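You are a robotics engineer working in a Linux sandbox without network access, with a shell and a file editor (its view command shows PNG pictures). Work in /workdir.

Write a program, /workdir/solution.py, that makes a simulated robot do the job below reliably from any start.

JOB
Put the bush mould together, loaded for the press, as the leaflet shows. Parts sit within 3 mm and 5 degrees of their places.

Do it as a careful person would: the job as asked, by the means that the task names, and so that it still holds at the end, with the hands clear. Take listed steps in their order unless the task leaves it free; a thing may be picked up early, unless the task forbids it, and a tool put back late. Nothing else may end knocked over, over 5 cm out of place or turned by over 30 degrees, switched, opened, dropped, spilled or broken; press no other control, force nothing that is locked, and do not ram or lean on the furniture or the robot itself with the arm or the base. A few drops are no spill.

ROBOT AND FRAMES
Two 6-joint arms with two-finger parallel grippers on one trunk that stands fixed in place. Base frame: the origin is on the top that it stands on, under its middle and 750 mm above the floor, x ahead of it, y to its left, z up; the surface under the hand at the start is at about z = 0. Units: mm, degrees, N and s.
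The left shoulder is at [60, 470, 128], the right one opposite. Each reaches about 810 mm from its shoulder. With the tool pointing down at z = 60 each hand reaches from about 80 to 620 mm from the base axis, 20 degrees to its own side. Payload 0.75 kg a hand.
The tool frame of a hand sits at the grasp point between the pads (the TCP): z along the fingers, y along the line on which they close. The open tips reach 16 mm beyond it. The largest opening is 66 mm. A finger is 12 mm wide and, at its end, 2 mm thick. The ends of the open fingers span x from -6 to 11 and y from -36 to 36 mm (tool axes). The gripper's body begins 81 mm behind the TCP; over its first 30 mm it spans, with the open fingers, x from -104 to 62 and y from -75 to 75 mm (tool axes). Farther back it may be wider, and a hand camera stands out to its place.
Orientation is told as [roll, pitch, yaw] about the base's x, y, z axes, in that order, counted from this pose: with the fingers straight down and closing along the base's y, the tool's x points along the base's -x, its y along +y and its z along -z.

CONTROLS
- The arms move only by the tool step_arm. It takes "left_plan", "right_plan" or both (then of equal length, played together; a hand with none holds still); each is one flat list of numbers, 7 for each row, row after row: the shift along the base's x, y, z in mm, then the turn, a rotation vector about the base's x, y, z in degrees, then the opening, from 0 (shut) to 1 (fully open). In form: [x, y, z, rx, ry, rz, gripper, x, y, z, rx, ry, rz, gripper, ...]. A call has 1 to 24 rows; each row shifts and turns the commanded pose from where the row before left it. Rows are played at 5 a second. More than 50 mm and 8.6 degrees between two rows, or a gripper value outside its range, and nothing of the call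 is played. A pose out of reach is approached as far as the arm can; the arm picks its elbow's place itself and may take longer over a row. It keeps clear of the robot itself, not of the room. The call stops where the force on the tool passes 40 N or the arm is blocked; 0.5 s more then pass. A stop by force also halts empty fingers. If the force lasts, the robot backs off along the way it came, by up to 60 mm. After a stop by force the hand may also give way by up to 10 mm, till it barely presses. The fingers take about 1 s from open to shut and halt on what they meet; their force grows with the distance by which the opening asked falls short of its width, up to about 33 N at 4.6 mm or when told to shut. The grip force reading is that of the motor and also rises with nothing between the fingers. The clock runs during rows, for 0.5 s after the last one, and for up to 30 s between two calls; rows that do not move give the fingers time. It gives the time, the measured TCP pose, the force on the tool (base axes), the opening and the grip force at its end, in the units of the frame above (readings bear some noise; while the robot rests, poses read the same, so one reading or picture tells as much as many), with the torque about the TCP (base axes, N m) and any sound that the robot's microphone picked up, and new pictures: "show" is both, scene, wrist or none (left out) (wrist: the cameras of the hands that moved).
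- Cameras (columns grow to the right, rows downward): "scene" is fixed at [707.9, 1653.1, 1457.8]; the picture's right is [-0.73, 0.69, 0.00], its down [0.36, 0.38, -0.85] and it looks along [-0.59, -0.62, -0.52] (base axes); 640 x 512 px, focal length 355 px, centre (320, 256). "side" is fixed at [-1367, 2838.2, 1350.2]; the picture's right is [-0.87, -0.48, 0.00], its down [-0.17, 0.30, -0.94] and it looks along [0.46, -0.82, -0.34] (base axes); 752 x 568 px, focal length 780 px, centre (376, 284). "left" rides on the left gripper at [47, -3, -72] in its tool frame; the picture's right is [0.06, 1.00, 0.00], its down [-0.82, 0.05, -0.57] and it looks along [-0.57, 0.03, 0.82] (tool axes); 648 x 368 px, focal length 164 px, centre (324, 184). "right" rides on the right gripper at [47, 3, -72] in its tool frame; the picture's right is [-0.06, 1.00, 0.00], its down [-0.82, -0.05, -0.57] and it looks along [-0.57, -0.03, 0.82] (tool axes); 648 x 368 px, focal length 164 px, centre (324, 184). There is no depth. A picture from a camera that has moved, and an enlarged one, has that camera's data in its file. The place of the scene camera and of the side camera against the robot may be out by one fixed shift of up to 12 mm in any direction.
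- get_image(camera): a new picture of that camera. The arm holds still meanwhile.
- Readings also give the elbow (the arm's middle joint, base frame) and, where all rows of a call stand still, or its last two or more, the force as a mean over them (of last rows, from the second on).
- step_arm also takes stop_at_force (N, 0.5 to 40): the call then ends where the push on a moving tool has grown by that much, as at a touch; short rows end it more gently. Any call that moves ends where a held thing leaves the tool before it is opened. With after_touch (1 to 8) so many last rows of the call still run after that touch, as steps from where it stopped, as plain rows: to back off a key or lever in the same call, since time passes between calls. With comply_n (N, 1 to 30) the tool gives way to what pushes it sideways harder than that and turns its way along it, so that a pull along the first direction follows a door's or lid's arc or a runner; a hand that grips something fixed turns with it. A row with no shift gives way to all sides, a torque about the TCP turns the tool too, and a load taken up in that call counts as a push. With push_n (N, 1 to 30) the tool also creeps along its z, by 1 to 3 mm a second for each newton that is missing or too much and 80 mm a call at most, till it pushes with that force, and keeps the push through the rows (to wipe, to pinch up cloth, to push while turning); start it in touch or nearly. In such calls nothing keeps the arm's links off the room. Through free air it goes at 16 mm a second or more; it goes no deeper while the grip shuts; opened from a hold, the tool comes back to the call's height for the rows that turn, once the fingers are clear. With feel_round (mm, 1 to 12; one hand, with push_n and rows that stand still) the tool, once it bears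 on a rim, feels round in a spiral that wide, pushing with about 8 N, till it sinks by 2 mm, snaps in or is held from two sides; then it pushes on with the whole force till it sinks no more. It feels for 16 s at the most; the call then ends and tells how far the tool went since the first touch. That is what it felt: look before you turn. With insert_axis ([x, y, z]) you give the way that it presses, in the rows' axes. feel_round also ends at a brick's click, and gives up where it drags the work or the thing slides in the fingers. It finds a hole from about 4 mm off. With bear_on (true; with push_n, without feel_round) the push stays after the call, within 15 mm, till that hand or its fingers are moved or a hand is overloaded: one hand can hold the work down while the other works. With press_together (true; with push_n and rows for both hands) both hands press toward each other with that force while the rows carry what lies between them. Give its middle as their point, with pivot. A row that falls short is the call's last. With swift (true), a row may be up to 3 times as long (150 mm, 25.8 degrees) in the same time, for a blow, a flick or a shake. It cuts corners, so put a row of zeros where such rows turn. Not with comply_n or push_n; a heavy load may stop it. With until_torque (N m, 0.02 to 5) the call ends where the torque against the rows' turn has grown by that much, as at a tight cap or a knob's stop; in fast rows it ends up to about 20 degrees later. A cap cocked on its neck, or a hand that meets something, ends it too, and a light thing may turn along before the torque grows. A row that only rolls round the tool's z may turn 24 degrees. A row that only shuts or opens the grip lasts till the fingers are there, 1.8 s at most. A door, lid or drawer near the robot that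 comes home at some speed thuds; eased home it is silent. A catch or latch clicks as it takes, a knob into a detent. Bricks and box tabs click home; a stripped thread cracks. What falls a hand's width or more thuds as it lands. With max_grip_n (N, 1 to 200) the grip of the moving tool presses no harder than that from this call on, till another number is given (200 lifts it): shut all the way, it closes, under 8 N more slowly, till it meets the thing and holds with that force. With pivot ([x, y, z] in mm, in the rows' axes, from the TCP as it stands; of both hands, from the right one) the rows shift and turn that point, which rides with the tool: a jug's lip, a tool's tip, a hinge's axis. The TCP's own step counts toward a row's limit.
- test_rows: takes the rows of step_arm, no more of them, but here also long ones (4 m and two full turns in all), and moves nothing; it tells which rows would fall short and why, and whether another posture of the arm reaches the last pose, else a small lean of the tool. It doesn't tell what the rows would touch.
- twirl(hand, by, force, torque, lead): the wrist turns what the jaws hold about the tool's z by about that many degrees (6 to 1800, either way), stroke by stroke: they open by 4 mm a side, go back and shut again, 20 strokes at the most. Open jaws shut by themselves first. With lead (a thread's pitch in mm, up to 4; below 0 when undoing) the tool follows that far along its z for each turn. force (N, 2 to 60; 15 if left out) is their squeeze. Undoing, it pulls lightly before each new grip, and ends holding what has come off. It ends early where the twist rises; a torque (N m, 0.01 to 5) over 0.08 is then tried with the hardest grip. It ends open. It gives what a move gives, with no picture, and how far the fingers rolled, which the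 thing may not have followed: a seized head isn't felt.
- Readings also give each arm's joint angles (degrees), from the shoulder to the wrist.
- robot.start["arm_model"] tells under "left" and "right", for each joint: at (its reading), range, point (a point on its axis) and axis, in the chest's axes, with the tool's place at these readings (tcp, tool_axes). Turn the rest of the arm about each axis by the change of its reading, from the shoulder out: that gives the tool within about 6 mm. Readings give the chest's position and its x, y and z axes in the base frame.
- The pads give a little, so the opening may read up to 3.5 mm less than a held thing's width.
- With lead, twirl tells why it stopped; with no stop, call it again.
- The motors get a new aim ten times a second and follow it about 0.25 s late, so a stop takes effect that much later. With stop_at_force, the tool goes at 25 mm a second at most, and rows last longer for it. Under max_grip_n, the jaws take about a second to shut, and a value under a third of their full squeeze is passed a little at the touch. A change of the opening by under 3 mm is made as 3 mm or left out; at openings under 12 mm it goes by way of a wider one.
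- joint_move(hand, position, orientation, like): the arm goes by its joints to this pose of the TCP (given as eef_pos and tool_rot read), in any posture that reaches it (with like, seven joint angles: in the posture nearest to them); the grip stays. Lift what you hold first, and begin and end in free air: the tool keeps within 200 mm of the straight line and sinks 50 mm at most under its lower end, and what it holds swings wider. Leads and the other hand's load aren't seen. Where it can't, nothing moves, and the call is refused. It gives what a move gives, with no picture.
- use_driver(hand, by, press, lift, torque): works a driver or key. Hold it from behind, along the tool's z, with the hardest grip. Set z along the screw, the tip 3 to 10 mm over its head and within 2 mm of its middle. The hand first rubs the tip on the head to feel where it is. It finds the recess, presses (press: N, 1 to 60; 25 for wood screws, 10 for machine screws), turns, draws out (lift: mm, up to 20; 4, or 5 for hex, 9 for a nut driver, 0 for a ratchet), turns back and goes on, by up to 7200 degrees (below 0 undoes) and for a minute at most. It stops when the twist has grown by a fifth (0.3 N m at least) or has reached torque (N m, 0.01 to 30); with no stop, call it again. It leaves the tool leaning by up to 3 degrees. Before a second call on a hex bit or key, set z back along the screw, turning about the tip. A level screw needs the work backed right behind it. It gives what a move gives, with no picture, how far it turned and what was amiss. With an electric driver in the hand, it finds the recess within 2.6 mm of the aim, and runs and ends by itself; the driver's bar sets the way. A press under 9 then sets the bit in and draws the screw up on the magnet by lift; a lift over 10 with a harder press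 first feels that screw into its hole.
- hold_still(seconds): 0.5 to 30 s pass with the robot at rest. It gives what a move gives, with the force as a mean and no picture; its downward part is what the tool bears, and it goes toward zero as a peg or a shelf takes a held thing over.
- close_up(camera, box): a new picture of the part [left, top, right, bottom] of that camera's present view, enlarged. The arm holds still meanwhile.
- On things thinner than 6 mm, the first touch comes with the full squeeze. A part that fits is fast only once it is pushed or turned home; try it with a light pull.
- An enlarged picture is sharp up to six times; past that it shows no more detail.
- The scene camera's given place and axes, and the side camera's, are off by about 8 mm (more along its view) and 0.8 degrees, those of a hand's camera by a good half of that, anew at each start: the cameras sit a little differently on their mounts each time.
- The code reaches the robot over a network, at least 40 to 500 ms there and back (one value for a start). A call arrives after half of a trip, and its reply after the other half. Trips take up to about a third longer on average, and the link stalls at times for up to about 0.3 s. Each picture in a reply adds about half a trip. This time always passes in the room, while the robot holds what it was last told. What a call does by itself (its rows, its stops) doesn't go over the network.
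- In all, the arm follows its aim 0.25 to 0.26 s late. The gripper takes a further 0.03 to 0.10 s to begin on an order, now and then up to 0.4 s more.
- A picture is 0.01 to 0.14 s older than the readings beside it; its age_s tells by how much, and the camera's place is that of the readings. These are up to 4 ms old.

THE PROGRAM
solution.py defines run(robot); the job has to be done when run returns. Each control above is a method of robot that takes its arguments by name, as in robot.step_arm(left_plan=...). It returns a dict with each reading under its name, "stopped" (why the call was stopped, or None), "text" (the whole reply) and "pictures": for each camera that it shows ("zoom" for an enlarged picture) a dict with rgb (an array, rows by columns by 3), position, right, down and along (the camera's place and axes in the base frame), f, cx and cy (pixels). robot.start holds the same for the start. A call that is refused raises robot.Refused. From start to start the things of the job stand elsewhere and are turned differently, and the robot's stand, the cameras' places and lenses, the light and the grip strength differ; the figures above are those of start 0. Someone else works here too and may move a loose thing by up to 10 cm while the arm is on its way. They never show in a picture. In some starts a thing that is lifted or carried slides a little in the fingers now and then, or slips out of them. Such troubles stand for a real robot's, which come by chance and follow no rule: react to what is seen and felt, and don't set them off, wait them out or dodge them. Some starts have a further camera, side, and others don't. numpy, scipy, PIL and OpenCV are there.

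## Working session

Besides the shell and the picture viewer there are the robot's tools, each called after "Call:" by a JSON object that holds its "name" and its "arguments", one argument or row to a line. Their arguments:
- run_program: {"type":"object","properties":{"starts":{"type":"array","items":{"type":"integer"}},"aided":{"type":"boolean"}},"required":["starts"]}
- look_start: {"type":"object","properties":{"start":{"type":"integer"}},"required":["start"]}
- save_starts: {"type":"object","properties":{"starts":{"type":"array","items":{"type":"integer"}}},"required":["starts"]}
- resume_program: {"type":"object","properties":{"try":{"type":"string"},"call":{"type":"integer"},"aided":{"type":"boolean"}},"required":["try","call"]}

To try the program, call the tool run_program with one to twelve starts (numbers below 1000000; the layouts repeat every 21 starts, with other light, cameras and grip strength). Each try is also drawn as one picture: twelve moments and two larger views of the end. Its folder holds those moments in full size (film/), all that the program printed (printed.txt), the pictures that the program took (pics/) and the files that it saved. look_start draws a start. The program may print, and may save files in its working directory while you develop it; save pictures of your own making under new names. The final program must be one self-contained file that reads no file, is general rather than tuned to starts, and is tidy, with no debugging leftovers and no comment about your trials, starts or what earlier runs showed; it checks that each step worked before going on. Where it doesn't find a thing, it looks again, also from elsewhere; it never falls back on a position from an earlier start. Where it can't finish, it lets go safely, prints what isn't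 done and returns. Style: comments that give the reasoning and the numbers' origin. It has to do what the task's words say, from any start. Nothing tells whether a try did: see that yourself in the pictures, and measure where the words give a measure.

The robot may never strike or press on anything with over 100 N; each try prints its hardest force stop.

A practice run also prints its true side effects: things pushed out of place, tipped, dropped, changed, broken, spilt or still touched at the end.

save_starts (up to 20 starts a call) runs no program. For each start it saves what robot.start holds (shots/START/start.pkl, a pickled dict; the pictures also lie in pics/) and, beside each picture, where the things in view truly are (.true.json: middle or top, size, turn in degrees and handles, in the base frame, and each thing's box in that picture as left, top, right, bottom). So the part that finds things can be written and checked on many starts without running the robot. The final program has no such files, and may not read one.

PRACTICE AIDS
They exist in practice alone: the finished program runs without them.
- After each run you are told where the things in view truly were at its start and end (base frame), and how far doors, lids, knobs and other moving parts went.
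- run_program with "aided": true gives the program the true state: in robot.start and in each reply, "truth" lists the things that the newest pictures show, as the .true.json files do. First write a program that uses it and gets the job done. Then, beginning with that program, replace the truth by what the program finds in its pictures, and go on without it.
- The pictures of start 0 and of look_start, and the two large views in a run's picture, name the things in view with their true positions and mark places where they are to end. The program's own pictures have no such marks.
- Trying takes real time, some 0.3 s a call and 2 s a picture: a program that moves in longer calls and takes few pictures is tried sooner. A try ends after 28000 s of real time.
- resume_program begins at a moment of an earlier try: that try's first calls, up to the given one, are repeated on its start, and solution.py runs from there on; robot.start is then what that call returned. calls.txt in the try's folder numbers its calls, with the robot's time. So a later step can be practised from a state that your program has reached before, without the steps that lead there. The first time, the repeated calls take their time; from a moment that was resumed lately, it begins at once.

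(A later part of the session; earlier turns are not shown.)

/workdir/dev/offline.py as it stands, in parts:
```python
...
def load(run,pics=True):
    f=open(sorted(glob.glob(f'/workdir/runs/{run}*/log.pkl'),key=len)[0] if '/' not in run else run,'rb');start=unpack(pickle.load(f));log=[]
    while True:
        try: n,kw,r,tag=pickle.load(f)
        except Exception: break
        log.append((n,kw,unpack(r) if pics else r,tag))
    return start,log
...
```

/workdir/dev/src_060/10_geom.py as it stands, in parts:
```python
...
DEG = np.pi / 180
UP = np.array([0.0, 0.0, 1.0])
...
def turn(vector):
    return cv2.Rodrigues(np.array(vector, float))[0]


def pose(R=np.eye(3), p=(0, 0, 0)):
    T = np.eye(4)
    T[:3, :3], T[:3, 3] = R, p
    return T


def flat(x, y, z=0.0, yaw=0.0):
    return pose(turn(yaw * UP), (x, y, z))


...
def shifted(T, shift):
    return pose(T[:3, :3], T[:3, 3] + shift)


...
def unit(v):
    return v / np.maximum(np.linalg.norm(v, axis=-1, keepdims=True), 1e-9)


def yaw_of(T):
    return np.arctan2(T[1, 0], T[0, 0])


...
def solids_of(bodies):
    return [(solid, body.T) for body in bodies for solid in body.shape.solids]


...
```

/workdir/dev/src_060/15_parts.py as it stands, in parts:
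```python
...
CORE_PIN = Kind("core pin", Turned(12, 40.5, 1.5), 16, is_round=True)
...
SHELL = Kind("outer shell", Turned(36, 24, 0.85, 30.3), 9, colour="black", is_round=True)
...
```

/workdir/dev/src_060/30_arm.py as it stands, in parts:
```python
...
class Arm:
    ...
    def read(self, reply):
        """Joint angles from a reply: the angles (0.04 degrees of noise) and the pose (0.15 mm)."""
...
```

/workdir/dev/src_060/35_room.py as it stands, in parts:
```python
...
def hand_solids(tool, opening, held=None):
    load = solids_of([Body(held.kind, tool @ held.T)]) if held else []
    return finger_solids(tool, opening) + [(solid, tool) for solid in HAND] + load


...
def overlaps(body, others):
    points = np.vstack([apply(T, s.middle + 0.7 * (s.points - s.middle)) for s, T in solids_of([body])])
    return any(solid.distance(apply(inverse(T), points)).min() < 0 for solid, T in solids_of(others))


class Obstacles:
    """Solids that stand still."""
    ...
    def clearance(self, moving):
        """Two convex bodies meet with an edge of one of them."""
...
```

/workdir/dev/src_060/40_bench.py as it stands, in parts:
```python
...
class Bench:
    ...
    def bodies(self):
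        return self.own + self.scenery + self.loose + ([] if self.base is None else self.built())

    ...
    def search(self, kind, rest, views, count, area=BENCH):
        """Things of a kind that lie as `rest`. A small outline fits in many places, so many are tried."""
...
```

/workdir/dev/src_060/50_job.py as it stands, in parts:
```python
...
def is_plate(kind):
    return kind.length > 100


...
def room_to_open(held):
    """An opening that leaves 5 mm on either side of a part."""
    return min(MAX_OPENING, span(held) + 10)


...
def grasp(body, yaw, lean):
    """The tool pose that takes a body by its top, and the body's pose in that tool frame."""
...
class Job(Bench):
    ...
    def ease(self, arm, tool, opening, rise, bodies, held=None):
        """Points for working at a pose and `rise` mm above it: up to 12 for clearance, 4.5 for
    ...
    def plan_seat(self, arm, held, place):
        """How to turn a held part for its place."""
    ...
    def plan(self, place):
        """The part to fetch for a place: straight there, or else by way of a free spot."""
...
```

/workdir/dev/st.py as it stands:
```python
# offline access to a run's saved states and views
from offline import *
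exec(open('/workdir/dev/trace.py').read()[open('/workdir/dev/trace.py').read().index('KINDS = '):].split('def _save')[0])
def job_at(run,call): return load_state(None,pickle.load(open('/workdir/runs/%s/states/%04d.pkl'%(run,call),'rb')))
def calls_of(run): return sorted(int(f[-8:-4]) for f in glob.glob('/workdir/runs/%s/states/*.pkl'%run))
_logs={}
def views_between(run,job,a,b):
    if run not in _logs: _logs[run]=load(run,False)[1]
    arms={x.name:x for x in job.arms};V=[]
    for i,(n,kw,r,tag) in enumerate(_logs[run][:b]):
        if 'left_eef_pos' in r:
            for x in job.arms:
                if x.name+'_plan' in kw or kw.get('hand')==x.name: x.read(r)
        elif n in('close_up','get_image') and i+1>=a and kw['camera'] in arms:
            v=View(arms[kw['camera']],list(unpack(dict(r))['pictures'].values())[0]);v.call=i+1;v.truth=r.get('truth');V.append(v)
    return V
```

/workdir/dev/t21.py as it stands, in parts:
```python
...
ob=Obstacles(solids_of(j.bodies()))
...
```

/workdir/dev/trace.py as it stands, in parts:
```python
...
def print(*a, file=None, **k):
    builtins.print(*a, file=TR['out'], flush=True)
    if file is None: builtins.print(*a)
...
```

```bash
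cd /workdir; cat src/35_room.py; sed -n 1,200p src/10_geom.py; grep -l "start1\b\|start22\|start211" -r /dev/null; ls -d runs/*/states | sed 's/runs\///;s/\/states//' | tr '\n' ' '
```

```text
# ---------------------------------------------------------------- clearances and ways

FAR = 25.0          # clearances aren't told beyond this
ROOMY = 14.0        # clearance for brisk moves, in which the tool strays by up to about 8 mm


def finger_solids(tool, opening):
    return [(FINGER, tool @ frame) for frame in finger_frames(opening)]


def hand_solids(tool, opening, held=None):
    load = solids_of([Body(held.kind, tool @ held.T)]) if held else []
    return finger_solids(tool, opening) + [(solid, tool) for solid in HAND] + load


def lowest(solids):
    return min(apply(T, solid.corners)[:, 2].min() for solid, T in solids)


def highest(solids):
    return max(apply(T, solid.corners)[:, 2].max() for solid, T in solids)


def overlaps(body, others):
    points = np.vstack([apply(T, s.middle + 0.7 * (s.points - s.middle)) for s, T in solids_of([body])])
    return any(solid.distance(apply(inverse(T), points)).min() < 0 for solid, T in solids_of(others))


class Obstacles:
    """Solids that stand still."""

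    def __init__(self, solids):
        self.solids = [(s, inverse(T), apply(T, s.points)) for s, T in solids]
        self.middles = np.array([apply(T, s.middle) for s, T in solids]).reshape(-1, 3)
        self.radii = np.array([s.radius for s, _ in solids])

    def clearance(self, moving):
        """Two convex bodies meet with an edge of one of them."""
        least = FAR
        for solid, T in moving:
            points, middle = apply(T, solid.points), apply(T, solid.middle)
            for i in np.nonzero(np.linalg.norm(self.middles - middle, axis=1) - self.radii - solid.radius < least)[0]:
                other, back, edges = self.solids[i]
                if other.distance(apply(back, middle)) - solid.radius < least:
                    near = edges[np.linalg.norm(edges - middle, axis=1) < solid.radius + least]
                    least = min(least, other.distance(apply(back, points)).min(),
                                solid.distance(apply(inverse(T), near)).min(initial=FAR))
        return least


def climb(arm, q, room):
    """Joint readings straight up from q until `room(q)` is ample, or the reach ends."""
    path = [q]
    while room(path[-1]) < ROOMY + 2 and len(path) < 18:
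        q = arm.solve(shifted(arm.tool(path[0]), 8 * len(path) * UP), path[-1])
        if q is None:
            break
        path.append(q)
    return path


def way(arm, start, goal, room):
    """Corners of a joint move that keeps `room(q)` mm clear: direct, else higher or nearer.

    Lifting at the shoulder and bending the elbow never leave the reach; the wrist makes up
    for both, so the tool keeps its lean.
    """
    def bent(q, lift, bend):
        change = np.array([0, -lift - 0.6 * bend, bend, 0, lift - 0.4 * bend, 0]) * DEG
        return np.clip(q + change, *arm.limits)

    needed, ways = min(ROOMY, room(start) - 1.5, room(goal) - 1.5), []
    for lift, bend in itertools.product((0, 5, 10, 16, 24), (0, 25, 50, -25)):
        corners = [bent(start, lift, 0), bent(0.8 * start + 0.2 * goal, lift, bend),
                   bent(0.2 * start + 0.8 * goal, lift, bend), bent(goal, lift, 0), goal]
        ways.append((min(room(q) for q in arm.timed(corners, 14, start)), corners))
        if ways[-1][0] >= needed:
            break
    clear, corners = max(ways, key=lambda w: w[0])
    if clear < min(needed, 6):
        raise Trouble("the %s arm finds no free way" % arm.name)
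    return corners

# ---------------------------------------------------------------- poses (4 x 4, mm, radians)

DEG = np.pi / 180
UP = np.array([0.0, 0.0, 1.0])
FINGERS_DOWN = np.diag([-1.0, 1.0, -1.0])


class Trouble(Exception):
    """A step didn't work; the message says what was seen or felt."""


class Surprise(Trouble):
    """Things don't stand as they were last seen, so the bench has to be looked over again."""


def turn(vector):
    return cv2.Rodrigues(np.array(vector, float))[0]


def pose(R=np.eye(3), p=(0, 0, 0)):
    T = np.eye(4)
    T[:3, :3], T[:3, 3] = R, p
    return T


def flat(x, y, z=0.0, yaw=0.0):
    return pose(turn(yaw * UP), (x, y, z))


def inverse(T):
    return pose(T[:3, :3].T, -T[:3, :3].T @ T[:3, 3])


def apply(T, points):
    return np.asarray(points, float) @ T[:3, :3].T + T[:3, 3]


def nudge(T, x):
    """T turned about its own origin by x[:3] and shifted by x[3:], both in the outer axes."""
    return pose(turn(x[:3]) @ T[:3, :3], T[:3, 3] + x[3:])


def shifted(T, shift):
    return pose(T[:3, :3], T[:3, 3] + shift)


def gap(A, B):
    """The nudge that takes B to A."""
    R = Rotation.from_matrix(A[:3, :3] @ B[:3, :3].T)
    return np.r_[R.as_rotvec(), A[:3, 3] - B[:3, 3]]


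def norm(v):
    return float(np.linalg.norm(v))


def unit(v):
    return v / np.maximum(np.linalg.norm(v, axis=-1, keepdims=True), 1e-9)


def yaw_of(T):
    return np.arctan2(T[1, 0], T[0, 0])


def tilt_of(T):
    """Angle between a body's z and the vertical, whichever end is up."""
    return np.arccos(min(1.0, abs(T[2, 2])))


def wrap(angle, period=2 * np.pi):
    return (angle + period / 2) % period - period / 2


def facing(T, like):
    """The pose of a thing that is the same turned by 180 degrees, turned to be nearest to `like`."""
    return T if T[:3, 0] @ like[:3, 0] > 0 else T @ flat(0, 0, 0, np.pi)


def attitude(yaw, lean):
    """Tool axes: the camera looks towards `yaw`, and the fingers lean that way by `lean`."""
    return turn(yaw * UP) @ turn([0, -lean, 0]) @ FINGERS_DOWN


# ---------------------------------------------------------------- shapes

class Solid:
    """A convex body as half spaces: for lines of sight and for clearances."""

    def __init__(self, corners):
        self.corners = np.array(corners, float)
        hull = ConvexHull(self.corners)
        planes = np.unique(hull.equations.round(4), axis=0)
        self.normals, self.offsets = planes[:, :3], planes[:, 3]
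        # Points every 7 mm along the hull's edges: nothing here is thin enough to slip between.
        pairs = {pair for face in hull.simplices for pair in itertools.combinations(sorted(face), 2)}
        self.points = np.unique(np.vstack([np.linspace(a, b, int(norm(b - a) / 7) + 2)
                                           for a, b in self.corners[list(pairs)]]).round(1), axis=0)
        self.middle = (self.corners.min(0) + self.corners.max(0)) / 2
        self.radius = np.linalg.norm(self.corners - self.middle, axis=1).max()

    def distance(self, points):
        """Never more than the true distance; negative inside."""
        return (points @ self.normals.T + self.offsets).max(-1)

    def hides(self, eye, points):
        start = self.normals @ eye + self.offsets - 0.3
        slope = (points - eye) @ self.normals.T
        with np.errstate(divide="ignore", invalid="ignore"):
            t = -start / slope
        enter = np.where(slope < 0, t, 0).max(-1)
        leave = np.where(slope >= 0, t, 1).min(-1)
        # A ray counts as free over its last 2 mm, where things rest on each other.
        return enter < np.minimum(leave, 1 - 2 / np.linalg.norm(points - eye, axis=-1))


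def cuboid(xs, ys, zs):
    return Solid(list(itertools.product(xs, ys, zs)))


def post(*sections):
    """The hull of level circles, each given as (x, z, radius)."""
    return Solid([(x + r * np.cos(a), r * np.sin(a), z) for x, z, r in sections for a in np.arange(12) * 30 * DEG])


def solids_of(bodies):
    return [(solid, body.T) for body in bodies for solid in body.shape.solids]


def in_sight(eye, points, solids):
    seen = np.ones(len(points), bool)
    if not (len(points) and solids):
        return seen
    # Only solids whose bounding ball meets a ray need the full test.
    towards = np.array([T[:3, :3] @ solid.middle + T[:3, 3] for solid, T in solids]) - eye
    passing = (towards ** 2).sum(1) - np.maximum((unit(points - eye) @ towards.T).max(0), 0) ** 2
    for (solid, T), square in zip(solids, passing):
        if square < solid.radius ** 2:
            back = inverse(T)
            seen[seen] = ~solid.hides(apply(back, eye), apply(back, points[seen]))
    return seen


class Shape:
    """What a thing shows as edges in a picture, sampled about every `pitch` mm.

    A sample is a point, the edge's direction there and the outward normals of the two faces
    that meet; it is in view when either face is. Rounded edges move with the eye.
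    """

    def __init__(self, pitch):
        self.pitch = pitch
        self.sharp, self.rounded = np.zeros((0, 4, 3)), np.zeros((0, 5, 3))
        self.solids = []

    def _along(self, a, b, *more):
        a, b = np.array(a, float), np.array(b, float)
        count = max(3, int(norm(b - a) / self.pitch))
        points = a + (np.arange(count)[:, None] + 0.5) / count * (b - a)
        return np.stack(np.broadcast_arrays(points, unit(b - a), *map(np.array, more)), 1)

    def line(self, a, b, face, other):
        self.sharp = np.vstack([self.sharp, self._along(a, b, face, other)])

    def fillet(self, a, b, radius, face=(0, 0, 0), other=(0, 0, 0)):
        """A rounded edge round the axis a-b; without faces, both sides of a barrel."""
        for side in (radius, -radius):
            self.rounded = np.vstack([self.rounded, self._along(a, b, face, other, (side, 0, 0))])

    def ring(self, centre, radius, slope=0.0, other=0.0):
        """A level circle between faces whose normals lie `slope` and `other` out from +z."""
        count = int(np.clip(2 * np.pi * radius / self.pitch, 16, 60))
        a = np.arange(count) * 2 * np.pi / count
        out = np.c_[np.cos(a), np.sin(a), 0 * a]
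        faces = [np.sin(s) * out + np.cos(s) * UP for s in (slope, other)]
        self.sharp = np.vstack([self.sharp, np.stack(
            [np.array(centre) + radius * out, np.cross(UP, out), *faces], 1)])

    def box(self, length, width, low, high, foot=True):
        corners = np.array([(1, 1, 0), (1, -1, 0), (-1, -1, 0), (-1, 1, 0)]) * [length / 2, width / 2, 0]
        faces = np.array([(1, 0, 0), (0, -1, 0), (-1, 0, 0), (0, 1, 0)], float)
        for i in range(4):
            a, b = corners[i], corners[(i + 1) % 4]
            self.line(a + high * UP, b + high * UP, UP, faces[i])
            self.line(a + low * UP, a + high * UP, faces[i], faces[i - 1])
            if foot:
                self.line(a + low * UP, b + low * UP, -UP, faces[i])
        self.solids.append(cuboid((-length / 2, length / 2), (-width / 2, width / 2), (low, high)))

    def edges(self, eye):
        """Points and directions of the edges that face `eye` (in the thing's own frame)."""
        s, r = self.sharp, self.rounded
        sight = unit(eye - s[:, 0])
        facing = np.maximum((sight * s[:, 2]).sum(1), (sight * s[:, 3]).sum(1)) > 0.05
        out = unit(np.cross(r[:, 1], eye - r[:, 0])) * np.sign(r[:, 4, :1])
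        radius = np.abs(r[:, 4, :1])
        # Seen from a finite distance the outline lies a little towards the eye.
        across = np.cross(np.cross(r[:, 1], eye - r[:, 0]), r[:, 1])
        out = unit(out + radius * across / ((across ** 2).sum(1, keepdims=True) + 1e-9))
        outline = np.minimum((out * r[:, 2]).sum(1), (out * r[:, 3]).sum(1)) >= 0
        points = np.vstack([s[facing, 0], (r[:, 0] + radius * out)[outline]])
015_start0 015_start12 015_start5 015_start7 017_start0 018_start5 020_start1 020_start12 020_start14 020_start2 020_start3 020_start5 020_start7 020_start8 023_start0 023_start10 023_start11 023_start13 023_start15 023_start16 023_start17 023_start18 023_start19 023_start4 023_start6 023_start9 024_start4 025_start21 025_start22 025_start23 025_start24 025_start25 025_start26 025_start27 025_start28 025_start29 025_start30 025_start31 025_start32 026_start31 027_start33 027_start34 027_start35 027_start36 027_start37 027_start38 027_start39 027_start40 027_start46 027_start49 027_start52 027_start61 037_start116 042_start116 042_start125 043_start116 044_start125 045_start116 046_start116 047_start116 048_start116 049_start125 054_start34 055_start34 056_start52 057_start40 058_start36 059_start125 059_start213 059_start219 059_start223 059_start224 059_start300 
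```

```bash
cd /workdir/dev; cat > t50.py <<'E'
from st import *
run='025_start23'; cs=calls_of(run)
for c in cs:
    job=job_at(run,c)
    if len(job.to_do)==12: break
print(c,[b.kind.name for b in job.mould],job.base[:2,3],yaw_of(job.base)/DEG)
for b in job.loose+job.scenery: print(b.kind.name,b.T[:3,3].round(),round(yaw_of(b.T)/DEG))
pin=[b for b in job.loose if b.kind is CORE_PIN][0]
for yaw in (-144,-54):
  pin.T=flat(185,-61,0,yaw*DEG)@pose(turn([0,np.pi/2,0]),6*UP)
  others=[b for b in job.bodies() if b is not pin]
  print('yaw',yaw,'clear',Obstacles(solids_of(others)).clearance(solids_of([pin])))
  for lean in (45,-45,40,50,25,-25,0):
    for y in (0,180):
        tool,held=grasp(pin,y*DEG,lean*DEG)
        hand=hand_solids(tool,room_to_open(held))
        cl=sorted((round(Obstacles(solids_of([o])).clearance(hand),1),o.kind.name) for o in others)[:2]
        print(lean,y,[round(job.ease(a,tool,room_to_open(held),61,others),1) for a in job.arms],cl)
  t=time.time()
  try: p=job.plan(job.to_do[0]);print(p.ease,p.lean/DEG)
  except Trouble as e: print(e)
  print(time.time()-t)
E
python3 t50.py; cd ..; ls runs/061_start422/pics | grep png | sed -n 1,400p | tr '\n' ' ' | cut -c1-3000; grep -n -B2 -A2 "get_image" runs/061_start422/calls.txt | head -5
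```

```text
181 ['mould base', 'guide pin', 'guide pin', 'core pin', 'core pin'] [299.39 -35.65] -94.15451506710482
cavity plate [ 175. -190.   13.] 102
pot plate [ 333. -305.   10.] 68
plunger plate [ 448. -331.   11.] 90
rubber charge [302. 181.   7.] 84
rubber charge [505. 202.   6.] 41
outer shell [152. -25.  13.] -14
outer shell [ 58. 185.  13.] 52
outer shell [438. 201.  12.] 3
inner tube [169. 318.  14.] 0
inner tube [163. 203.  13.] -1
inner tube [208.  84.  13.] -2
core pin [243. 173.  22.] 0
pin block [440.   6.  10.] 90
leaflet [507. -68.   3.] 0
yaw -144 clear 7.362835919355703
45 0 [-inf, -inf] [(np.float64(-3.7), 'guide pin'), (np.float64(-3.0), 'mould base')]
45 180 [-inf, -inf] [(np.float64(-10.9), 'cavity plate'), (np.float64(9.3), 'outer shell')]
-45 0 [-inf, -inf] [(np.float64(-10.9), 'cavity plate'), (np.float64(9.3), 'outer shell')]
-45 180 [-inf, -inf] [(np.float64(-13.8), 'guide pin'), (np.float64(-11.8), 'mould base')]
40 0 [-inf, -inf] [(np.float64(2.0), 'mould base'), (np.float64(9.0), 'core pin')]
40 180 [-inf, -inf] [(np.float64(-11.6), 'cavity plate'), (np.float64(7.9), 'outer shell')]
50 0 [-inf, -inf] [(np.float64(-18.1), 'guide pin'), (np.float64(-11.3), 'mould base')]
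50 180 [-inf, -inf] [(np.float64(-11.5), 'cavity plate'), (np.float64(10.8), 'outer shell')]
25 0 [np.float64(18.5), np.float64(18.5)] [(np.float64(10.1), 'outer shell'), (np.float64(10.9), 'mould base')]
25 180 [-inf, -inf] [(np.float64(-9.1), 'cavity plate'), (np.float64(6.6), 'outer shell')]
-25 0 [-inf, -inf] [(np.float64(-9.1), 'cavity plate'), (np.float64(6.0), 'outer shell')]
-25 180 [-inf, -inf] [(np.float64(-9.6), 'guide pin'), (np.float64(10.1), 'outer shell')]
0 0 [np.float64(12.5), np.float64(12.8)] [(np.float64(4.1), 'outer shell'), (np.float64(8.6), 'cavity plate')]
0 180 [np.float64(12.5), np.float64(13.2)] [(np.float64(4.1), 'outer shell'), (np.float64(8.6), 'cavity plate')]
14.447683943555099 0.0
2.326237440109253
yaw -54 clear 7.846232239127005
45 0 [-inf, -inf] [(np.float64(-9.7), 'outer shell'), (np.float64(13.1), 'mast')]
45 180 [-inf, -inf] [(np.float64(-6.0), 'guide pin'), (np.float64(-4.3), 'cavity plate')]
-45 0 [-inf, -inf] [(np.float64(-11.6), 'guide pin'), (np.float64(-4.3), 'cavity plate')]
-45 180 [-inf, -inf] [(np.float64(-9.7), 'outer shell'), (np.float64(7.6), 'mast')]
40 0 [-inf, -inf] [(np.float64(-8.6), 'outer shell'), (np.float64(20.1), 'mast')]
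40 180 [-inf, -inf] [(np.float64(-6.0), 'guide pin'), (np.float64(-4.7), 'cavity plate')]
50 0 [-inf, -inf] [(np.float64(-10.3), 'outer shell'), (np.float64(11.4), 'mast')]
50 180 [-inf, -inf] [(np.float64(-10.1), 'guide pin'), (np.float64(-3.9), 'mould base')]
25 0 [-inf, -inf] [(np.float64(-3.8), 'outer shell'), (np.float64(18.8), 'cavity plate')]
25 180 [-inf, -inf] [(np.float64(-5.4), 'cavity plate'), (np.float64(4.1), 'guide pin')]
-25 0 [-inf, -inf] [(np.float64(-5.4), 'cavity plate'), (np.float64(-0.7), 'guide pin')]
-25 180 [-inf, -inf] [(np.float64(-3.8), 'outer shell'), (np.float64(18.8), 'cavity plate')]
0 0 [np.float64(12.0), np.float64(11.9)] [(np.float64(3.2), 'outer shell'), (np.float64(7.5), 'cavity plate')]
0 180 [np.float64(11.3), np.float64(12.2)] [(np.float64(3.2), 'outer shell'), (np.float64(7.5), 'cavity plate')]
14.213060712750522 0.0
1.5488977432250977
000_left.png 000_right.png 000_scene.png 000_side.png 008_left.png 009_zoom.png 010_zoom.png 012_zoom.png 015_zoom.png 017_zoom.png 020_zoom.png 023_zoom.png 025_zoom.png 026_zoom.png 031_right.png 032_zoom.png 033_zoom.png 037_zoom.png 040_zoom.png 043_zoom.png 045_zoom.png 049_zoom.png 052_zoom.png 053_zoom.png 056_zoom.png 057_zoom.png 059_zoom.png 060_zoom.png 063_zoom.png 064_zoom.png 066_zoom.png 067_zoom.png 070_zoom.png 071_zoom.png 075_zoom.png 076_zoom.png 078_zoom.png 079_zoom.png 082_zoom.png 083_zoom.png 085_zoom.png 086_zoom.png 088_zoom.png 089_zoom.png 093_zoom.png 105_zoom.png 127_zoom.png 141_zoom.png 144_zoom.png 156_zoom.png 158_zoom.png 160_zoom.png 161_zoom.png 163_zoom.png 164_zoom.png 166_zoom.png 167_zoom.png 169_zoom.png 170_zoom.png 174_zoom.png 175_zoom.png 177_zoom.png 178_zoom.png 180_zoom.png 181_zoom.png 183_zoom.png 184_zoom.png 187_zoom.png 188_zoom.png 192_zoom.png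 202_zoom.png 217_zoom.png 220_zoom.png 229_zoom.png 245_zoom.png 247_zoom.png 258_zoom.png 259_zoom.png 261_zoom.png 262_zoom.png 264_zoom.png 265_zoom.png 267_zoom.png 268_zoom.png 270_zoom.png 271_zoom.png 274_zoom.png 275_zoom.png 277_zoom.png 278_zoom.png 281_zoom.png 282_zoom.png 284_zoom.png 285_zoom.png 287_zoom.png 288_zoom.png 291_zoom.png 300_zoom.png 315_zoom.png 317_zoom.png 318_zoom.png 320_zoom.png 321_zoom.png 323_zoom.png 324_zoom.png 327_zoom.png 328_zoom.png 330_zoom.png 331_zoom.png 334_zoom.png 335_zoom.png 337_zoom.png 338_zoom.png 340_zoom.png 341_zoom.png 343_zoom.png 344_zoom.png 346_zoom.png 347_zoom.png 350_zoom.png 351_zoom.png 353_zoom.png 354_zoom.png 356_zoom.png 357_zoom.png 359_zoom.png 360_zoom.png 362_zoom.png 363_zoom.png 366_zoom.png 367_zoom.png 369_zoom.png 370_zoom.png 372_zoom.png 373_zoom.png 375_zoom.png 376_zoom.png 378_zoom.png 380_zoom.png 383_zoom.png 384_zoom.png 386_zoom.png 387_zoom.png 389_zoom.png 390_zoom.png 392_zoom.png 393_zoom.png 395_zoom.png 396_zoom.png 399_zoom.png 400_zoom.png 402_zoom.png 403_zoom.png 405_zoom.png 406_zoom.png 408_zoom.png 409_zoom.png 411_zoom.png 412_zoom.png 415_zoom.png 416_zoom.png 418_zoom.png 419_zoom.png 421_zoom.png 422_zoom.png 424_zoom.png 425_zoom.png 427_zoom.png 428_zoom.png 431_zoom.png 432_zoom.png 434_zoom.png 435_zoom.png 437_zoom.png 438_zoom.png 440_zoom.png 441_zoom.png 443_zoom.png 444_zoom.png 447_zoom.png 448_zoom.png 450_zoom.png 451_zoom.png 453_zoom.png 454_zoom.png 456_zoom.png 457_zoom.png 459_zoom.png 460_zoom.png 463_zoom.png 464_zoom.png 466_zoom.png 467_zoom.png 469_zoom.png 470_zoom.png 472_zoom.png 473_zoom.png 475_zoom.png 476_zoom.png 479_zoom.png 480_zoom.png 482_zoom.png 483_zoom.png 485_zoom.png 486_zoom.png 488_zoom.png 489_zoom.png 491_zoom.png 492_zoom.png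 495_zoom.png 496_zoom.png 498_zoom.png 499_zoom.png 501_zoom.png 502_zoom.png 504_zoom.png 505_zoom.png 507_zoom.png 508_zoom.png 511_zoom.png 512_zoom.png 514_zoom.png 515_zoom.png 517_zoom.png 518_zoom.png 520_zoom.png 521_zoom.png 523_zoom.png 524_zoom.png 527_zoom.png 528_zoo
4-4 8.5 s step_arm
5-5 12.2 s step_arm
6:6 12.5 s get_image
7-7 13.1 s close_up
8-8 13.5 s close_up
```

View /workdir/runs/061_start422/film/11_1790s.png

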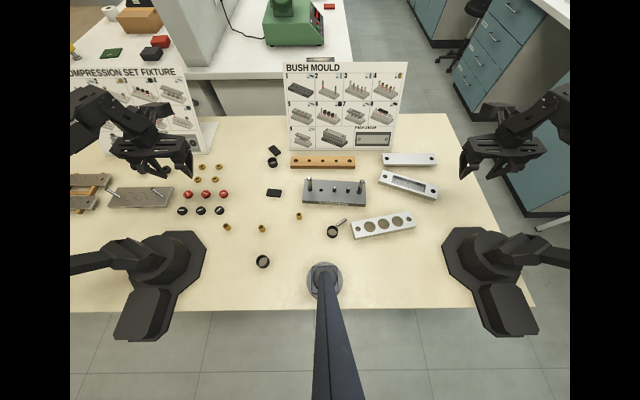

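```bash
cd /workdir; cat > dev/an40.py <<'E'
import glob,re,ast
for f in sorted(glob.glob('/workdir/runs/*/trace.txt')):
    L=open(f).read().splitlines()
    if any('INJECT' in l for l in L): continue
    plan=None
    for i,l in enumerate(L):
        if ' PLAN ' in l: plan=l
        if 'Trying again' in l and 'held thing left' in l or ('Trying again' in l and "don't hold" in l and 'held thing left' not in ' '.join(x for x in L[max(0,i-6):i] if 'Trying' in x)):
            m=re.search(r'PLAN ([a-z ]+) (-?[\d.]+) (\w+) from \[(.*?)\]',plan or '')
            if not m: continue
            kind=m.group(1)
            st=next((x for x in L[i:] if 'stock: missing []' in x),None)
            nx=next((x for x in L[i:] if ' PLAN ' in x),'')
            found=[t for t in ast.literal_eval(st[st.index('[(')::]) if t[0]==kind] if st else None
            print(f.split('/')[-2],kind,'from',m.group(4),re.search(r'row \d+',l).group(0) if 'row' in l else '-', [t[1:] for t in found or []], '|',nx[nx.find('from'):])
E
python3 dev/an40.py; grep -l "held thing left" runs/*/printed.txt | wc -l; grep -h "held thing left" -A1 runs/0{28,36,50,51,59,60,61}*/printed.txt | grep hold | sed 's/.*hold the//' | sort | uniq -c
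```

```text
025_start24 core pin from 281. 148. row 6 [([281, 150, 21],), ([81, -10, 22],), ([279, 240, 21],)] | from [279. 240.] ease 19.6/20.6 lean 20 
025_start25 inner tube from 268. 229. - [([290, 287, 14],), ([84, 19, 13],)] | from [290. 287.] ease 21.2/21.2 lean 0 
025_start28 guide pin from 400.  87. row 7 [([400, 88, 50],)] | from [400.  88.] ease 20.9/21.2 lean 0 
025_start28 core pin from 469. -81. row 7 [([578, -306, 22],), ([468, -81, 21],), ([245, -127, 21],)] | from [ 578. -306.] ease 19.3/20.5 lean -24 
025_start28 cavity plate from   64. -145. row 14 [([79, -202, 13],)] | from [  79. -202.] ease 19.9/18.8 lean 0 
025_start28 outer shell from 302. 242. row 7 [([291, 248, 14],)] | from [291. 248.] ease 21.1/21.1 lean 0 
025_start29 guide pin from  428. -135. row 5 [([429, -135, 49],), ([451, 72, 50],)] | from [ 429. -135.] ease 21.2/21.2 lean 0 
025_start30 pot plate from  286. -334. row 6 [([290, -334, 10],)] | from [ 290. -334.] ease 21.0/21.2 lean 0 
027_start33 outer shell from 352. 195. row 14 [([249, 331, 14],), ([120, 84, 14],), ([404, 79, 13],)] | from [120.  84.] ease 20.4/19.6 lean 0 
027_start35 cavity plate from  192. -231. row 10 [([192, -233, 12],)] | from [ 192. -233.] ease 20.5/20.5 lean 0 
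027_start46 cavity plate from   76. -234. row 14 [([81, -223, 13],)] | from [  81. -223.] ease 21.1/21.1 lean 0 
042_start125 guide pin from  422. -131. row 8 [([421, 74, 50],), ([420, -132, 50],)] | from [ 420. -132.] ease 21.2/21.3 lean 0 
059_start125 cavity plate from  163. -276. row 7 [([160, -279, 12],)] | from [ 160. -279.] ease 21.0/21.1 lean 0 
31
      3  cavity plate.
      1  core pin.
      2  guide pin.
      5  inner tube.
      3  outer shell.
      2  plunger plate.
      2  pot plate.
```

```bash
cd /workdir/dev; nproc; free -g | head -2; cat > mc.py <<'E'
# Monte Carlo of drops: how often is there no plan?
import os
os.environ['OMP_NUM_THREADS']=os.environ['OPENBLAS_NUM_THREADS']='1'
from st import *
import multiprocessing as mp
RUNS=['025_start%d'%s for s in range(21,33)]+['027_start%d'%s for s in (33,34,35,36,37,38,39,40,61)]
def case(seed):
    rng=np.random.default_rng(seed)
    run=RUNS[rng.integers(len(RUNS))]
    for _ in range(50):
        c=rng.choice(calls_of(run)); job=job_at(run,c); pl=job.to_do[0]
        parts=[b for b in job.loose if b.kind is pl.kind]
        if job.stock_known and parts and not pl.body: break
    kind=pl.kind; b=parts[rng.integers(len(parts))]
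    # it has to be fetched sooner or later: the others of its kind are gone by then
    job.loose=[x for x in job.loose if x.kind is not kind or x is b]
    others=[x for x in job.bodies() if x is not b]; ob=Obstacles(solids_of(others))
    lying=kind.is_round and rng.random()<(0.6 if kind is not SHELL else .3)
    rest=pose(turn([0,np.pi/2,0]),kind.width/2*UP) if lying else kind.rest
    p0=b.T[:2,3].copy(); y0=yaw_of(b.T)
    for _ in range(200):
        p=p0+(job.base[:2,3]-p0)*rng.random()**3+rng.normal(0,25,2)
        b.T=flat(*p,0,y0+rng.normal(0,.4) if is_plate(kind) else rng.uniform(0,7))@rest
        if ob.clearance(solids_of([b]))>.3 and not overlaps(b,others): break
    else: return None
    rolled=0
    if lying:
        d=unit(np.cross(b.T[:3,2],UP))
        for rolled in range(int(rng.exponential(40))):
            T=shifted(b.T,d)
            if ob.clearance([(s,T) for s in kind.shape.solids])<.3: break
            b.T=T
    near=sorted((round(float(Obstacles(solids_of([o])).clearance(solids_of([b]))),1),o.kind.name) for o in others)[:2]
    return job,pl,b,dict(seed=seed,run=run,kind=kind.name,lying=bool(lying),at=b.T[:2,3].round().tolist(),near=near)
def one(seed):
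    c=case(seed)
    if not c: return None
    job,pl,b,d=c; t=time.time()
    try:
        p=job.plan(pl); d['how']=getattr(p,'how',None) or ('blocker' if p.body is not b else 'direct' if hasattr(p.then,'seat') else 'relay'); d['ease']=round(float(p.ease),1)
    except Trouble as e: d['how']='NONE'
    d['t']=round(time.time()-t,1)
    return d
if __name__=='__main__':
    seeds=range(int(sys.argv[1])) if sys.argv[1].isdigit() else [d['seed'] for d in pickle.load(open(sys.argv[1],'rb')) if d['how']=='NONE']
    with mp.Pool(os.cpu_count()) as P: R=[r for r in P.map(one,seeds,1) if r]
    pickle.dump(R,open(sys.argv[2],'wb'))
    import collections
    for k in sorted({(r['kind'],r['lying']) for r in R}): print(k,dict(collections.Counter(r['how'] for r in R if (r['kind'],r['lying'])==k)))
    print('max t',max(r['t'] for r in R))
    for r in R:
        if r['how']=='NONE': print(r['seed'],r['kind'],'lying' if r['lying'] else '',r['at'],r['near'],r['t'])
E
time python3 mc.py 400 /tmp/mc0.pkl
```

```text
2
               total        used        free      shared  buff/cache   available
Mem:               3           0           3           0           0           3
('cavity plate', False) {'direct': 22, 'NONE': 1}
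('core pin', False) {'direct': 34}
('core pin', True) {'NONE': 22, 'direct': 17, 'relay': 7}
('guide pin', False) {'direct': 6}
('guide pin', True) {'direct': 8, 'NONE': 10}
('inner tube', False) {'direct': 24}
('inner tube', True) {'NONE': 10, 'relay': 7, 'direct': 25}
('outer shell', False) {'direct': 70}
('outer shell', True) {'direct': 10, 'NONE': 5, 'relay': 6}
('plunger plate', False) {'direct': 26}
('pot plate', False) {'direct': 31}
('rubber charge', False) {'direct': 58, 'relay': 1}
max t 7.3
2 core pin lying [456.0, 38.0] [(0.7, 'pin block'), (25.0, "arm's foot")] 0.8
8 inner tube lying [246.0, 128.0] [(2.4, 'mould base'), (19.5, 'guide pin')] 0.8
16 outer shell lying [360.0, 161.0] [(0.4, 'pin block'), (25.0, "arm's foot")] 0.9
30 core pin lying [235.0, 46.0] [(5.9, 'mould base'), (17.2, 'inner tube')] 0.9
34 core pin lying [354.0, -42.0] [(1.4, 'mould base'), (12.1, 'pin block')] 1.1
37 outer shell lying [260.0, 91.0] [(6.1, 'mould base'), (14.4, 'cavity plate')] 1.3
39 core pin lying [403.0, -206.0] [(3.2, 'pin block'), (25.0, "arm's foot")] 0.4
44 core pin lying [317.0, 77.0] [(0.7, 'pin block'), (12.6, 'mould base')] 1.3
46 core pin lying [43.0, -46.0] [(1.1, 'mast'), (14.9, 'pot plate')] 1.3
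60 core pin lying [44.0, -35.0] [(0.9, 'mast'), (25.0, "arm's foot")] 1.5
68 core pin lying [397.0, 206.0] [(2.2, 'inner tube'), (25.0, "arm's foot")] 0.7
70 inner tube lying [91.0, -26.0] [(0.8, 'outer shell'), (25.0, "arm's foot")] 1.5
78 inner tube lying [313.0, 101.0] [(5.2, 'mould base'), (14.6, 'pin block')] 1.0
113 guide pin lying [373.0, 26.0] [(1.1, 'mould base'), (25.0, "arm's foot")] 0.7
130 inner tube lying [250.0, 148.0] [(22.4, 'mould base'), (25.0, "arm's foot")] 0.6
139 inner tube lying [89.0, -83.0] [(12.5, 'cavity plate'), (25.0, "arm's foot")] 1.3
142 cavity plate  [190.0, -67.0] [(0.7, 'mould base'), (25.0, "arm's foot")] 1.4
149 guide pin lying [396.0, 124.0] [(14.2, 'pin block'), (22.1, 'outer shell')] 1.1
150 core pin lying [80.0, -2.0] [(12.3, 'mast'), (15.0, 'outer shell')] 1.5
162 guide pin lying [299.0, 128.0] [(0.8, 'mould base'), (13.2, 'pin block')] 0.7
172 core pin lying [295.0, -107.0] [(7.3, 'mould base'), (25.0, "arm's foot")] 1.1
187 core pin lying [429.0, -129.0] [(0.4, 'plunger plate'), (14.4, 'pin block')] 0.5
200 outer shell lying [155.0, 381.0] [(1.1, "arm's foot"), (25.0, "arm's foot")] 0.9
211 guide pin lying [450.0, 104.0] [(0.5, 'pin block'), (3.6, 'leaflet')] 0.6
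214 guide pin lying [314.0, 32.0] [(1.1, 'mould base'), (25.0, "arm's foot")] 1.2
221 inner tube lying [434.0, 99.0] [(0.9, 'pin block'), (25.0, "arm's foot")] 0.9
233 guide pin lying [398.0, 86.0] [(2.4, 'pin block'), (25.0, "arm's foot")] 1.0
240 inner tube lying [324.0, 125.0] [(6.6, 'mould base'), (15.7, 'outer shell')] 1.1
244 guide pin lying [409.0, 32.0] [(1.2, 'pin block'), (13.5, 'leaflet')] 0.8
246 core pin lying [180.0, 3.0] [(0.5, 'mould base'), (25.0, "arm's foot")] 1.2
248 outer shell lying [284.0, 148.0] [(1.2, 'mould base'), (10.3, 'cavity plate')] 0.9
250 core pin lying [393.0, -112.0] [(1.0, 'pin block'), (25.0, "arm's foot")] 0.8
270 inner tube lying [357.0, 6.0] [(4.8, 'mould base'), (25.0, "arm's foot")] 0.9
279 outer shell lying [331.0, 164.0] [(13.2, 'mould base'), (21.4, 'cavity plate')] 1.0
281 core pin lying [94.0, -18.0] [(15.7, 'outer shell'), (25.0, "arm's foot")] 1.8
286 core pin lying [299.0, -152.0] [(6.5, 'mould base'), (18.6, 'guide pin')] 0.9
298 guide pin lying [365.0, 69.0] [(1.9, 'pin block'), (20.0, 'mould base')] 1.0
306 guide pin lying [360.0, 48.0] [(0.3, 'pin block'), (8.0, 'mould base')] 1.3
325 inner tube lying [341.0, 196.0] [(4.5, 'rubber charge'), (17.7, 'rubber charge')] 1.3
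334 inner tube lying [71.0, -17.0] [(9.7, 'outer shell'), (10.7, 'mast')] 1.8
346 core pin lying [283.0, 25.0] [(0.3, 'mould base'), (25.0, "arm's foot")] 1.1
348 core pin lying [420.0, -191.0] [(0.6, 'plunger plate'), (25.0, "arm's foot")] 0.9
356 core pin lying [347.0, -114.0] [(0.4, 'pin block'), (4.7, 'mould base')] 0.9
357 core pin lying [321.0, -67.0] [(3.2, 'pin block'), (25.0, "arm's foot")] 1.1
366 core pin lying [445.0, -28.0] [(0.5, 'pin block'), (25.0, "arm's foot")] 1.0
382 core pin lying [490.0, -16.0] [(0.6, 'leaflet'), (25.0, "arm's foot")] 0.7
391 guide pin lying [391.0, 109.0] [(0.7, 'inner tube'), (7.5, 'pin block')] 0.9
392 core pin lying [256.0, 53.0] [(13.8, 'mould base'), (25.0, "arm's foot")] 1.4
real	1m56.985s
user	3m42.655s
sys	0m0.253s
```

```bash
cd /workdir; grep -n -B3 -A22 "^FINGER\b\|^FINGER =" src/*.py | cut -c1-170; grep -n -A30 "^class Turned" src/10_geom.py; grep -n "TIP =" src/*.py
```

```text
src/10_geom.py-282-# measured in side views taken by the other hand.
src/10_geom.py-283-FINGER_SECTIONS = np.array([(16, 6, 0, 2.5), (-4, 12, 1, 11), (-24, 20, 2.5, 21),
src/10_geom.py-284-                            (-44, 29, 3.5, 25), (-58, 29, 4, 25), (-75, 21, 4, 25)])
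src/10_geom.py:285:FINGER = Solid([(TIP[0] + side * half, y, z) for z, half, inner, outer in FINGER_SECTIONS
src/10_geom.py-286-                for side in (-1, 1) for y in (inner, outer)])
src/10_geom.py-287-# Behind the fingers: their rail, the camera, the housing opposite it and the wrist.
src/10_geom.py-288-HAND = [cuboid((-35, 25), (-75, 75), (-105, -72)), cuboid((25, 62), (-15, 15), (-110, -65)),
src/10_geom.py-289-        cuboid((-104, -35), (-25, 25), (-135, -81)), cuboid((-45, 45), (-50, 50), (-240, -105))]
src/10_geom.py-290-
src/10_geom.py-291-
src/10_geom.py-292-def finger_frames(opening):
src/10_geom.py-293-    """Where FINGER sits in the tool frame, and its mirror image."""
src/10_geom.py-294-    return [pose(np.diag([1.0, side, 1.0]), (0, side * opening / 2, 0)) for side in (1, -1)]
src/10_geom.py-295-
src/10_geom.py-296-
src/10_geom.py-297-def fingertips_shape(opening):
src/10_geom.py-298-    """The outline of both fingertips as the hand's own camera sees it."""
src/10_geom.py-299-    shape = Shape(1.0)
src/10_geom.py-300-    outline = np.array([(-10.66, 2.31, -10), (-2.12, 0, 14.9), (7.92, 0, 14.9),
src/10_geom.py-301-                        (7.92, 1.52, 14.9), (12.83, 12.71, -10)])
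src/10_geom.py-302-    for frame in finger_frames(opening):
src/10_geom.py-303-        points = apply(frame, outline)
src/10_geom.py-304-        for i in (0, 1, 3):
src/10_geom.py-305-            shape.line(points[i], points[i + 1], -UP, -UP)
src/10_geom.py-306-    return shape
src/10_geom.py-307-
230:class Turned(Shape):
231-    """A pin or sleeve along z about its middle, the same at both ends."""
232-
233-    def __init__(self, diameter, length, chamfer, bore=0.0):
234-        super().__init__(max(1.0, length / 40))
235-        r, h, self.bore = diameter / 2, length / 2, bore
236-        for end, slopes in ((1, (0, 45 * DEG, 90 * DEG)), (-1, (180 * DEG, 135 * DEG, 90 * DEG))):
237-            self.ring((0, 0, end * h), r - chamfer, slopes[0], slopes[1])
238-            self.ring((0, 0, end * (h - chamfer)), r, slopes[1], slopes[2])
239-            if bore:
240-                self.ring((0, 0, end * h), bore / 2 + chamfer, slopes[0], slopes[0])
241-                self.ring((0, 0, end * (h - chamfer)), bore / 2, slopes[0], slopes[0])
242-        self.fillet((0, 0, chamfer - h), (0, 0, h - chamfer), r)
243-        self.solids.append(post((0, -h, r), (0, h, r)))
244-
245-    def edges(self, eye):
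246-        """The bore's far end shows through its near one: on a black part, the clearest edge."""
247-        points, along = super().edges(eye)
248-        far = self.sharp[(np.abs(np.linalg.norm(self.sharp[:, 0, :2], axis=1) - self.bore / 2) < 0.01)
249-                         & (self.sharp[:, 0, 2] * eye[2] < 0)]
250-        rays = eye - far[:, 0]
251-        near = far[:, 0] - 2 * far[:, 0, 2:] * rays / rays[:, 2:]
252-        far = far[np.linalg.norm(near[:, :2], axis=1) < self.bore / 2 - 0.3]
253-        return np.vstack([points, far[:, 0]]), np.vstack([along, far[:, 1]])
254-
255-
256-def plate_shape(length, width, low, high, holes):
257-    shape = Shape(3.0)
258-    shape.box(length, width, low, high)
259-    shape.pitch = 1.8
260-    for x, diameter in holes:
src/10_geom.py:280:TIP = np.array([2.9, 0.0, 14.9])    # middle between the fingertips, triangulated from pictures
```

```bash
cd /workdir/dev; cat > t51.py <<'E'
from mc import *
for seed in map(int,sys.argv[1:]):
    job,pl,b,d=case(seed); print(d, 'axis',round(np.arctan2(b.T[1,2],b.T[0,2])/DEG),'base',job.base[:2,3].round())
    others=[x for x in job.bodies() if x is not b]
    for lean in (45,-45,25,-25,0):
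      for y in (0,180):
        tool,held=grasp(b,y*DEG,lean*DEG)
        hand=hand_solids(tool,room_to_open(held))
        cl=sorted((round(float(Obstacles(solids_of([o])).clearance(hand)),1),o.kind.name) for o in others)[:2]
        print('  ',lean,y,[round(float(job.ease(a,tool,room_to_open(held),b.kind.bite+45,others)),1) for a in job.arms],cl,[round(float(job.plan_seat(a,held,pl).ease),1) for a in job.arms])
E
python3 t51.py 130 139 279 281 392
```

```text
{'seed': 130, 'run': '027_start36', 'kind': 'inner tube', 'lying': True, 'at': [250.0, 148.0], 'near': [(22.4, 'mould base'), (25.0, "arm's foot")]} axis -177 base [253.   5.]
   45 0 [-inf, -inf] [(-3.2, 'mould base'), (0.0, 'pin block')] [15.4, 15.3]
   45 180 [-inf, -inf] [(-3.4, 'mould base'), (8.6, 'rubber charge')] [15.4, 15.3]
   -45 0 [-inf, -inf] [(-3.4, 'mould base'), (8.7, 'rubber charge')] [15.2, 15.2]
   -45 180 [-inf, -inf] [(-9.8, 'pin block'), (-3.2, 'mould base')] [15.2, 15.2]
   25 0 [-inf, -inf] [(1.5, 'mould base'), (4.8, 'guide pin')] [-inf, -inf]
   25 180 [-inf, -inf] [(1.3, 'guide pin'), (1.6, 'mould base')] [-inf, -inf]
   -25 0 [-inf, -inf] [(1.6, 'mould base'), (7.0, 'guide pin')] [-inf, -inf]
   -25 180 [-inf, -inf] [(1.9, 'mould base'), (9.2, 'guide pin')] [-inf, -inf]
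   0 0 [-inf, -inf] [(-3.1, 'guide pin'), (4.4, 'mould base')] [-inf, -inf]
   0 180 [-inf, -inf] [(-3.1, 'guide pin'), (4.4, 'mould base')] [-inf, -inf]
{'seed': 139, 'run': '025_start30', 'kind': 'inner tube', 'lying': True, 'at': [89.0, -83.0], 'near': [(12.5, 'cavity plate'), (25.0, "arm's foot")]} axis -56 base [229. -73.]
   45 0 [-inf, -inf] [(-41.2, 'mast'), (5.8, 'cavity plate')] [14.3, 15.2]
   45 180 [-inf, -inf] [(-0.1, 'cavity plate'), (21.6, 'mould base')] [14.3, 15.2]
   -45 0 [-inf, -inf] [(-0.1, 'cavity plate'), (5.7, 'mould base')] [14.2, 14.9]
   -45 180 [-inf, -inf] [(-42.8, 'mast'), (5.8, 'cavity plate')] [14.2, 14.9]
   25 0 [-inf, -inf] [(-21.5, 'mast'), (3.3, 'cavity plate')] [-inf, -inf]
   25 180 [-inf, -inf] [(-1.8, 'cavity plate'), (25.0, "arm's foot")] [-inf, -inf]
   -25 0 [-inf, -inf] [(-1.8, 'cavity plate'), (17.4, 'mould base')] [12.4, 13.3]
   -25 180 [-inf, -inf] [(-32.3, 'mast'), (3.3, 'cavity plate')] [12.4, 13.3]
   0 0 [-inf, -inf] [(-2.2, 'cavity plate'), (14.4, 'mast')] [-inf, -inf]
   0 180 [-inf, -inf] [(-17.6, 'mast'), (-2.2, 'cavity plate')] [-inf, -inf]
{'seed': 279, 'run': '027_start33', 'kind': 'outer shell', 'lying': True, 'at': [331.0, 164.0], 'near': [(13.2, 'mould base'), (21.4, 'cavity plate')]} axis 171 base [292.  21.]
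   45 0 [-inf, -inf] [(-0.7, 'mould base'), (6.7, 'pin block')] [-inf, -inf]
   45 180 [-inf, -inf] [(-1.6, 'mould base'), (0.7, 'cavity plate')] [-inf, -inf]
   -45 0 [-inf, -inf] [(-1.6, 'mould base'), (0.7, 'cavity plate')] [19.8, 17.5]
   -45 180 [-inf, -inf] [(-9.7, 'pin block'), (-0.7, 'mould base')] [19.8, 17.5]
   25 0 [-inf, -inf] [(-0.1, 'mould base'), (6.7, 'cavity plate')] [-inf, -inf]
   25 180 [-inf, -inf] [(-0.8, 'guide pin'), (0.6, 'cavity plate')] [-inf, -inf]
   -25 0 [-inf, -inf] [(-0.8, 'guide pin'), (0.6, 'cavity plate')] [-inf, -inf]
   -25 180 [-inf, -inf] [(-0.1, 'mould base'), (6.7, 'cavity plate')] [-inf, -inf]
   0 0 [-inf, -inf] [(-0.1, 'cavity plate'), (0.6, 'mould base')] [-inf, -inf]
   0 180 [-inf, -inf] [(-0.1, 'cavity plate'), (0.6, 'mould base')] [-inf, -inf]
{'seed': 281, 'run': '025_start31', 'kind': 'core pin', 'lying': True, 'at': [94.0, -18.0], 'near': [(15.7, 'outer shell'), (25.0, "arm's foot")]} axis 22 base [256.  23.]
   45 0 [-inf, -inf] [(-25.5, 'mast'), (10.9, 'pot plate')] [19.6, 19.6]
   45 180 [-inf, -inf] [(-8.6, 'outer shell'), (1.5, 'mould base')] [19.6, 19.6]
   -45 0 [-inf, -inf] [(-11.7, 'mould base'), (-9.6, 'core pin')] [19.3, 19.6]
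   -45 180 [-inf, -inf] [(-25.5, 'mast'), (10.9, 'pot plate')] [19.3, 19.6]
   25 0 [-inf, -inf] [(-24.0, 'mast'), (25.0, "arm's foot")] [-inf, -inf]
   25 180 [-inf, -inf] [(-5.3, 'outer shell'), (18.6, 'mast')] [-inf, -inf]
   -25 0 [-inf, -inf] [(-5.3, 'outer shell'), (8.0, 'core pin')] [15.9, 14.7]
   -25 180 [-inf, -inf] [(-22.0, 'mast'), (25.0, "arm's foot")] [15.9, 14.7]
   0 0 [-inf, -inf] [(-1.1, 'mast'), (17.5, 'outer shell')] [-inf, -inf]
   0 180 [-inf, -inf] [(-8.7, 'mast'), (17.5, 'outer shell')] [-inf, -inf]
{'seed': 392, 'run': '027_start40', 'kind': 'core pin', 'lying': True, 'at': [256.0, 53.0], 'near': [(13.8, 'mould base'), (25.0, "arm's foot")]} axis 5 base [271. -76.]
   45 0 [-inf, -inf] [(-7.3, 'mould base'), (19.1, 'outer shell')] [19.1, 19.7]
   45 180 [-inf, -inf] [(-8.1, 'mould base'), (4.9, 'pin block')] [19.1, 19.7]
   -45 0 [-inf, -inf] [(-8.1, 'mould base'), (0.1, 'pin block')] [19.0, 19.5]
   -45 180 [-inf, -inf] [(-7.3, 'mould base'), (5.5, 'outer shell')] [19.0, 19.5]
   25 0 [-inf, -inf] [(-5.7, 'mould base'), (9.6, 'guide pin')] [-inf, -inf]
   25 180 [-inf, -inf] [(-4.4, 'mould base'), (1.7, 'guide pin')] [-inf, -inf]
   -25 0 [-inf, -inf] [(-4.4, 'mould base'), (1.7, 'guide pin')] [-inf, -inf]
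   -25 180 [-inf, -inf] [(-5.7, 'mould base'), (10.0, 'guide pin')] [-inf, -inf]
   0 0 [-inf, -inf] [(-5.6, 'guide pin'), (-3.7, 'mould base')] [-inf, -inf]
   0 180 [-inf, -inf] [(-5.6, 'guide pin'), (-3.7, 'mould base')] [-inf, -inf]
```

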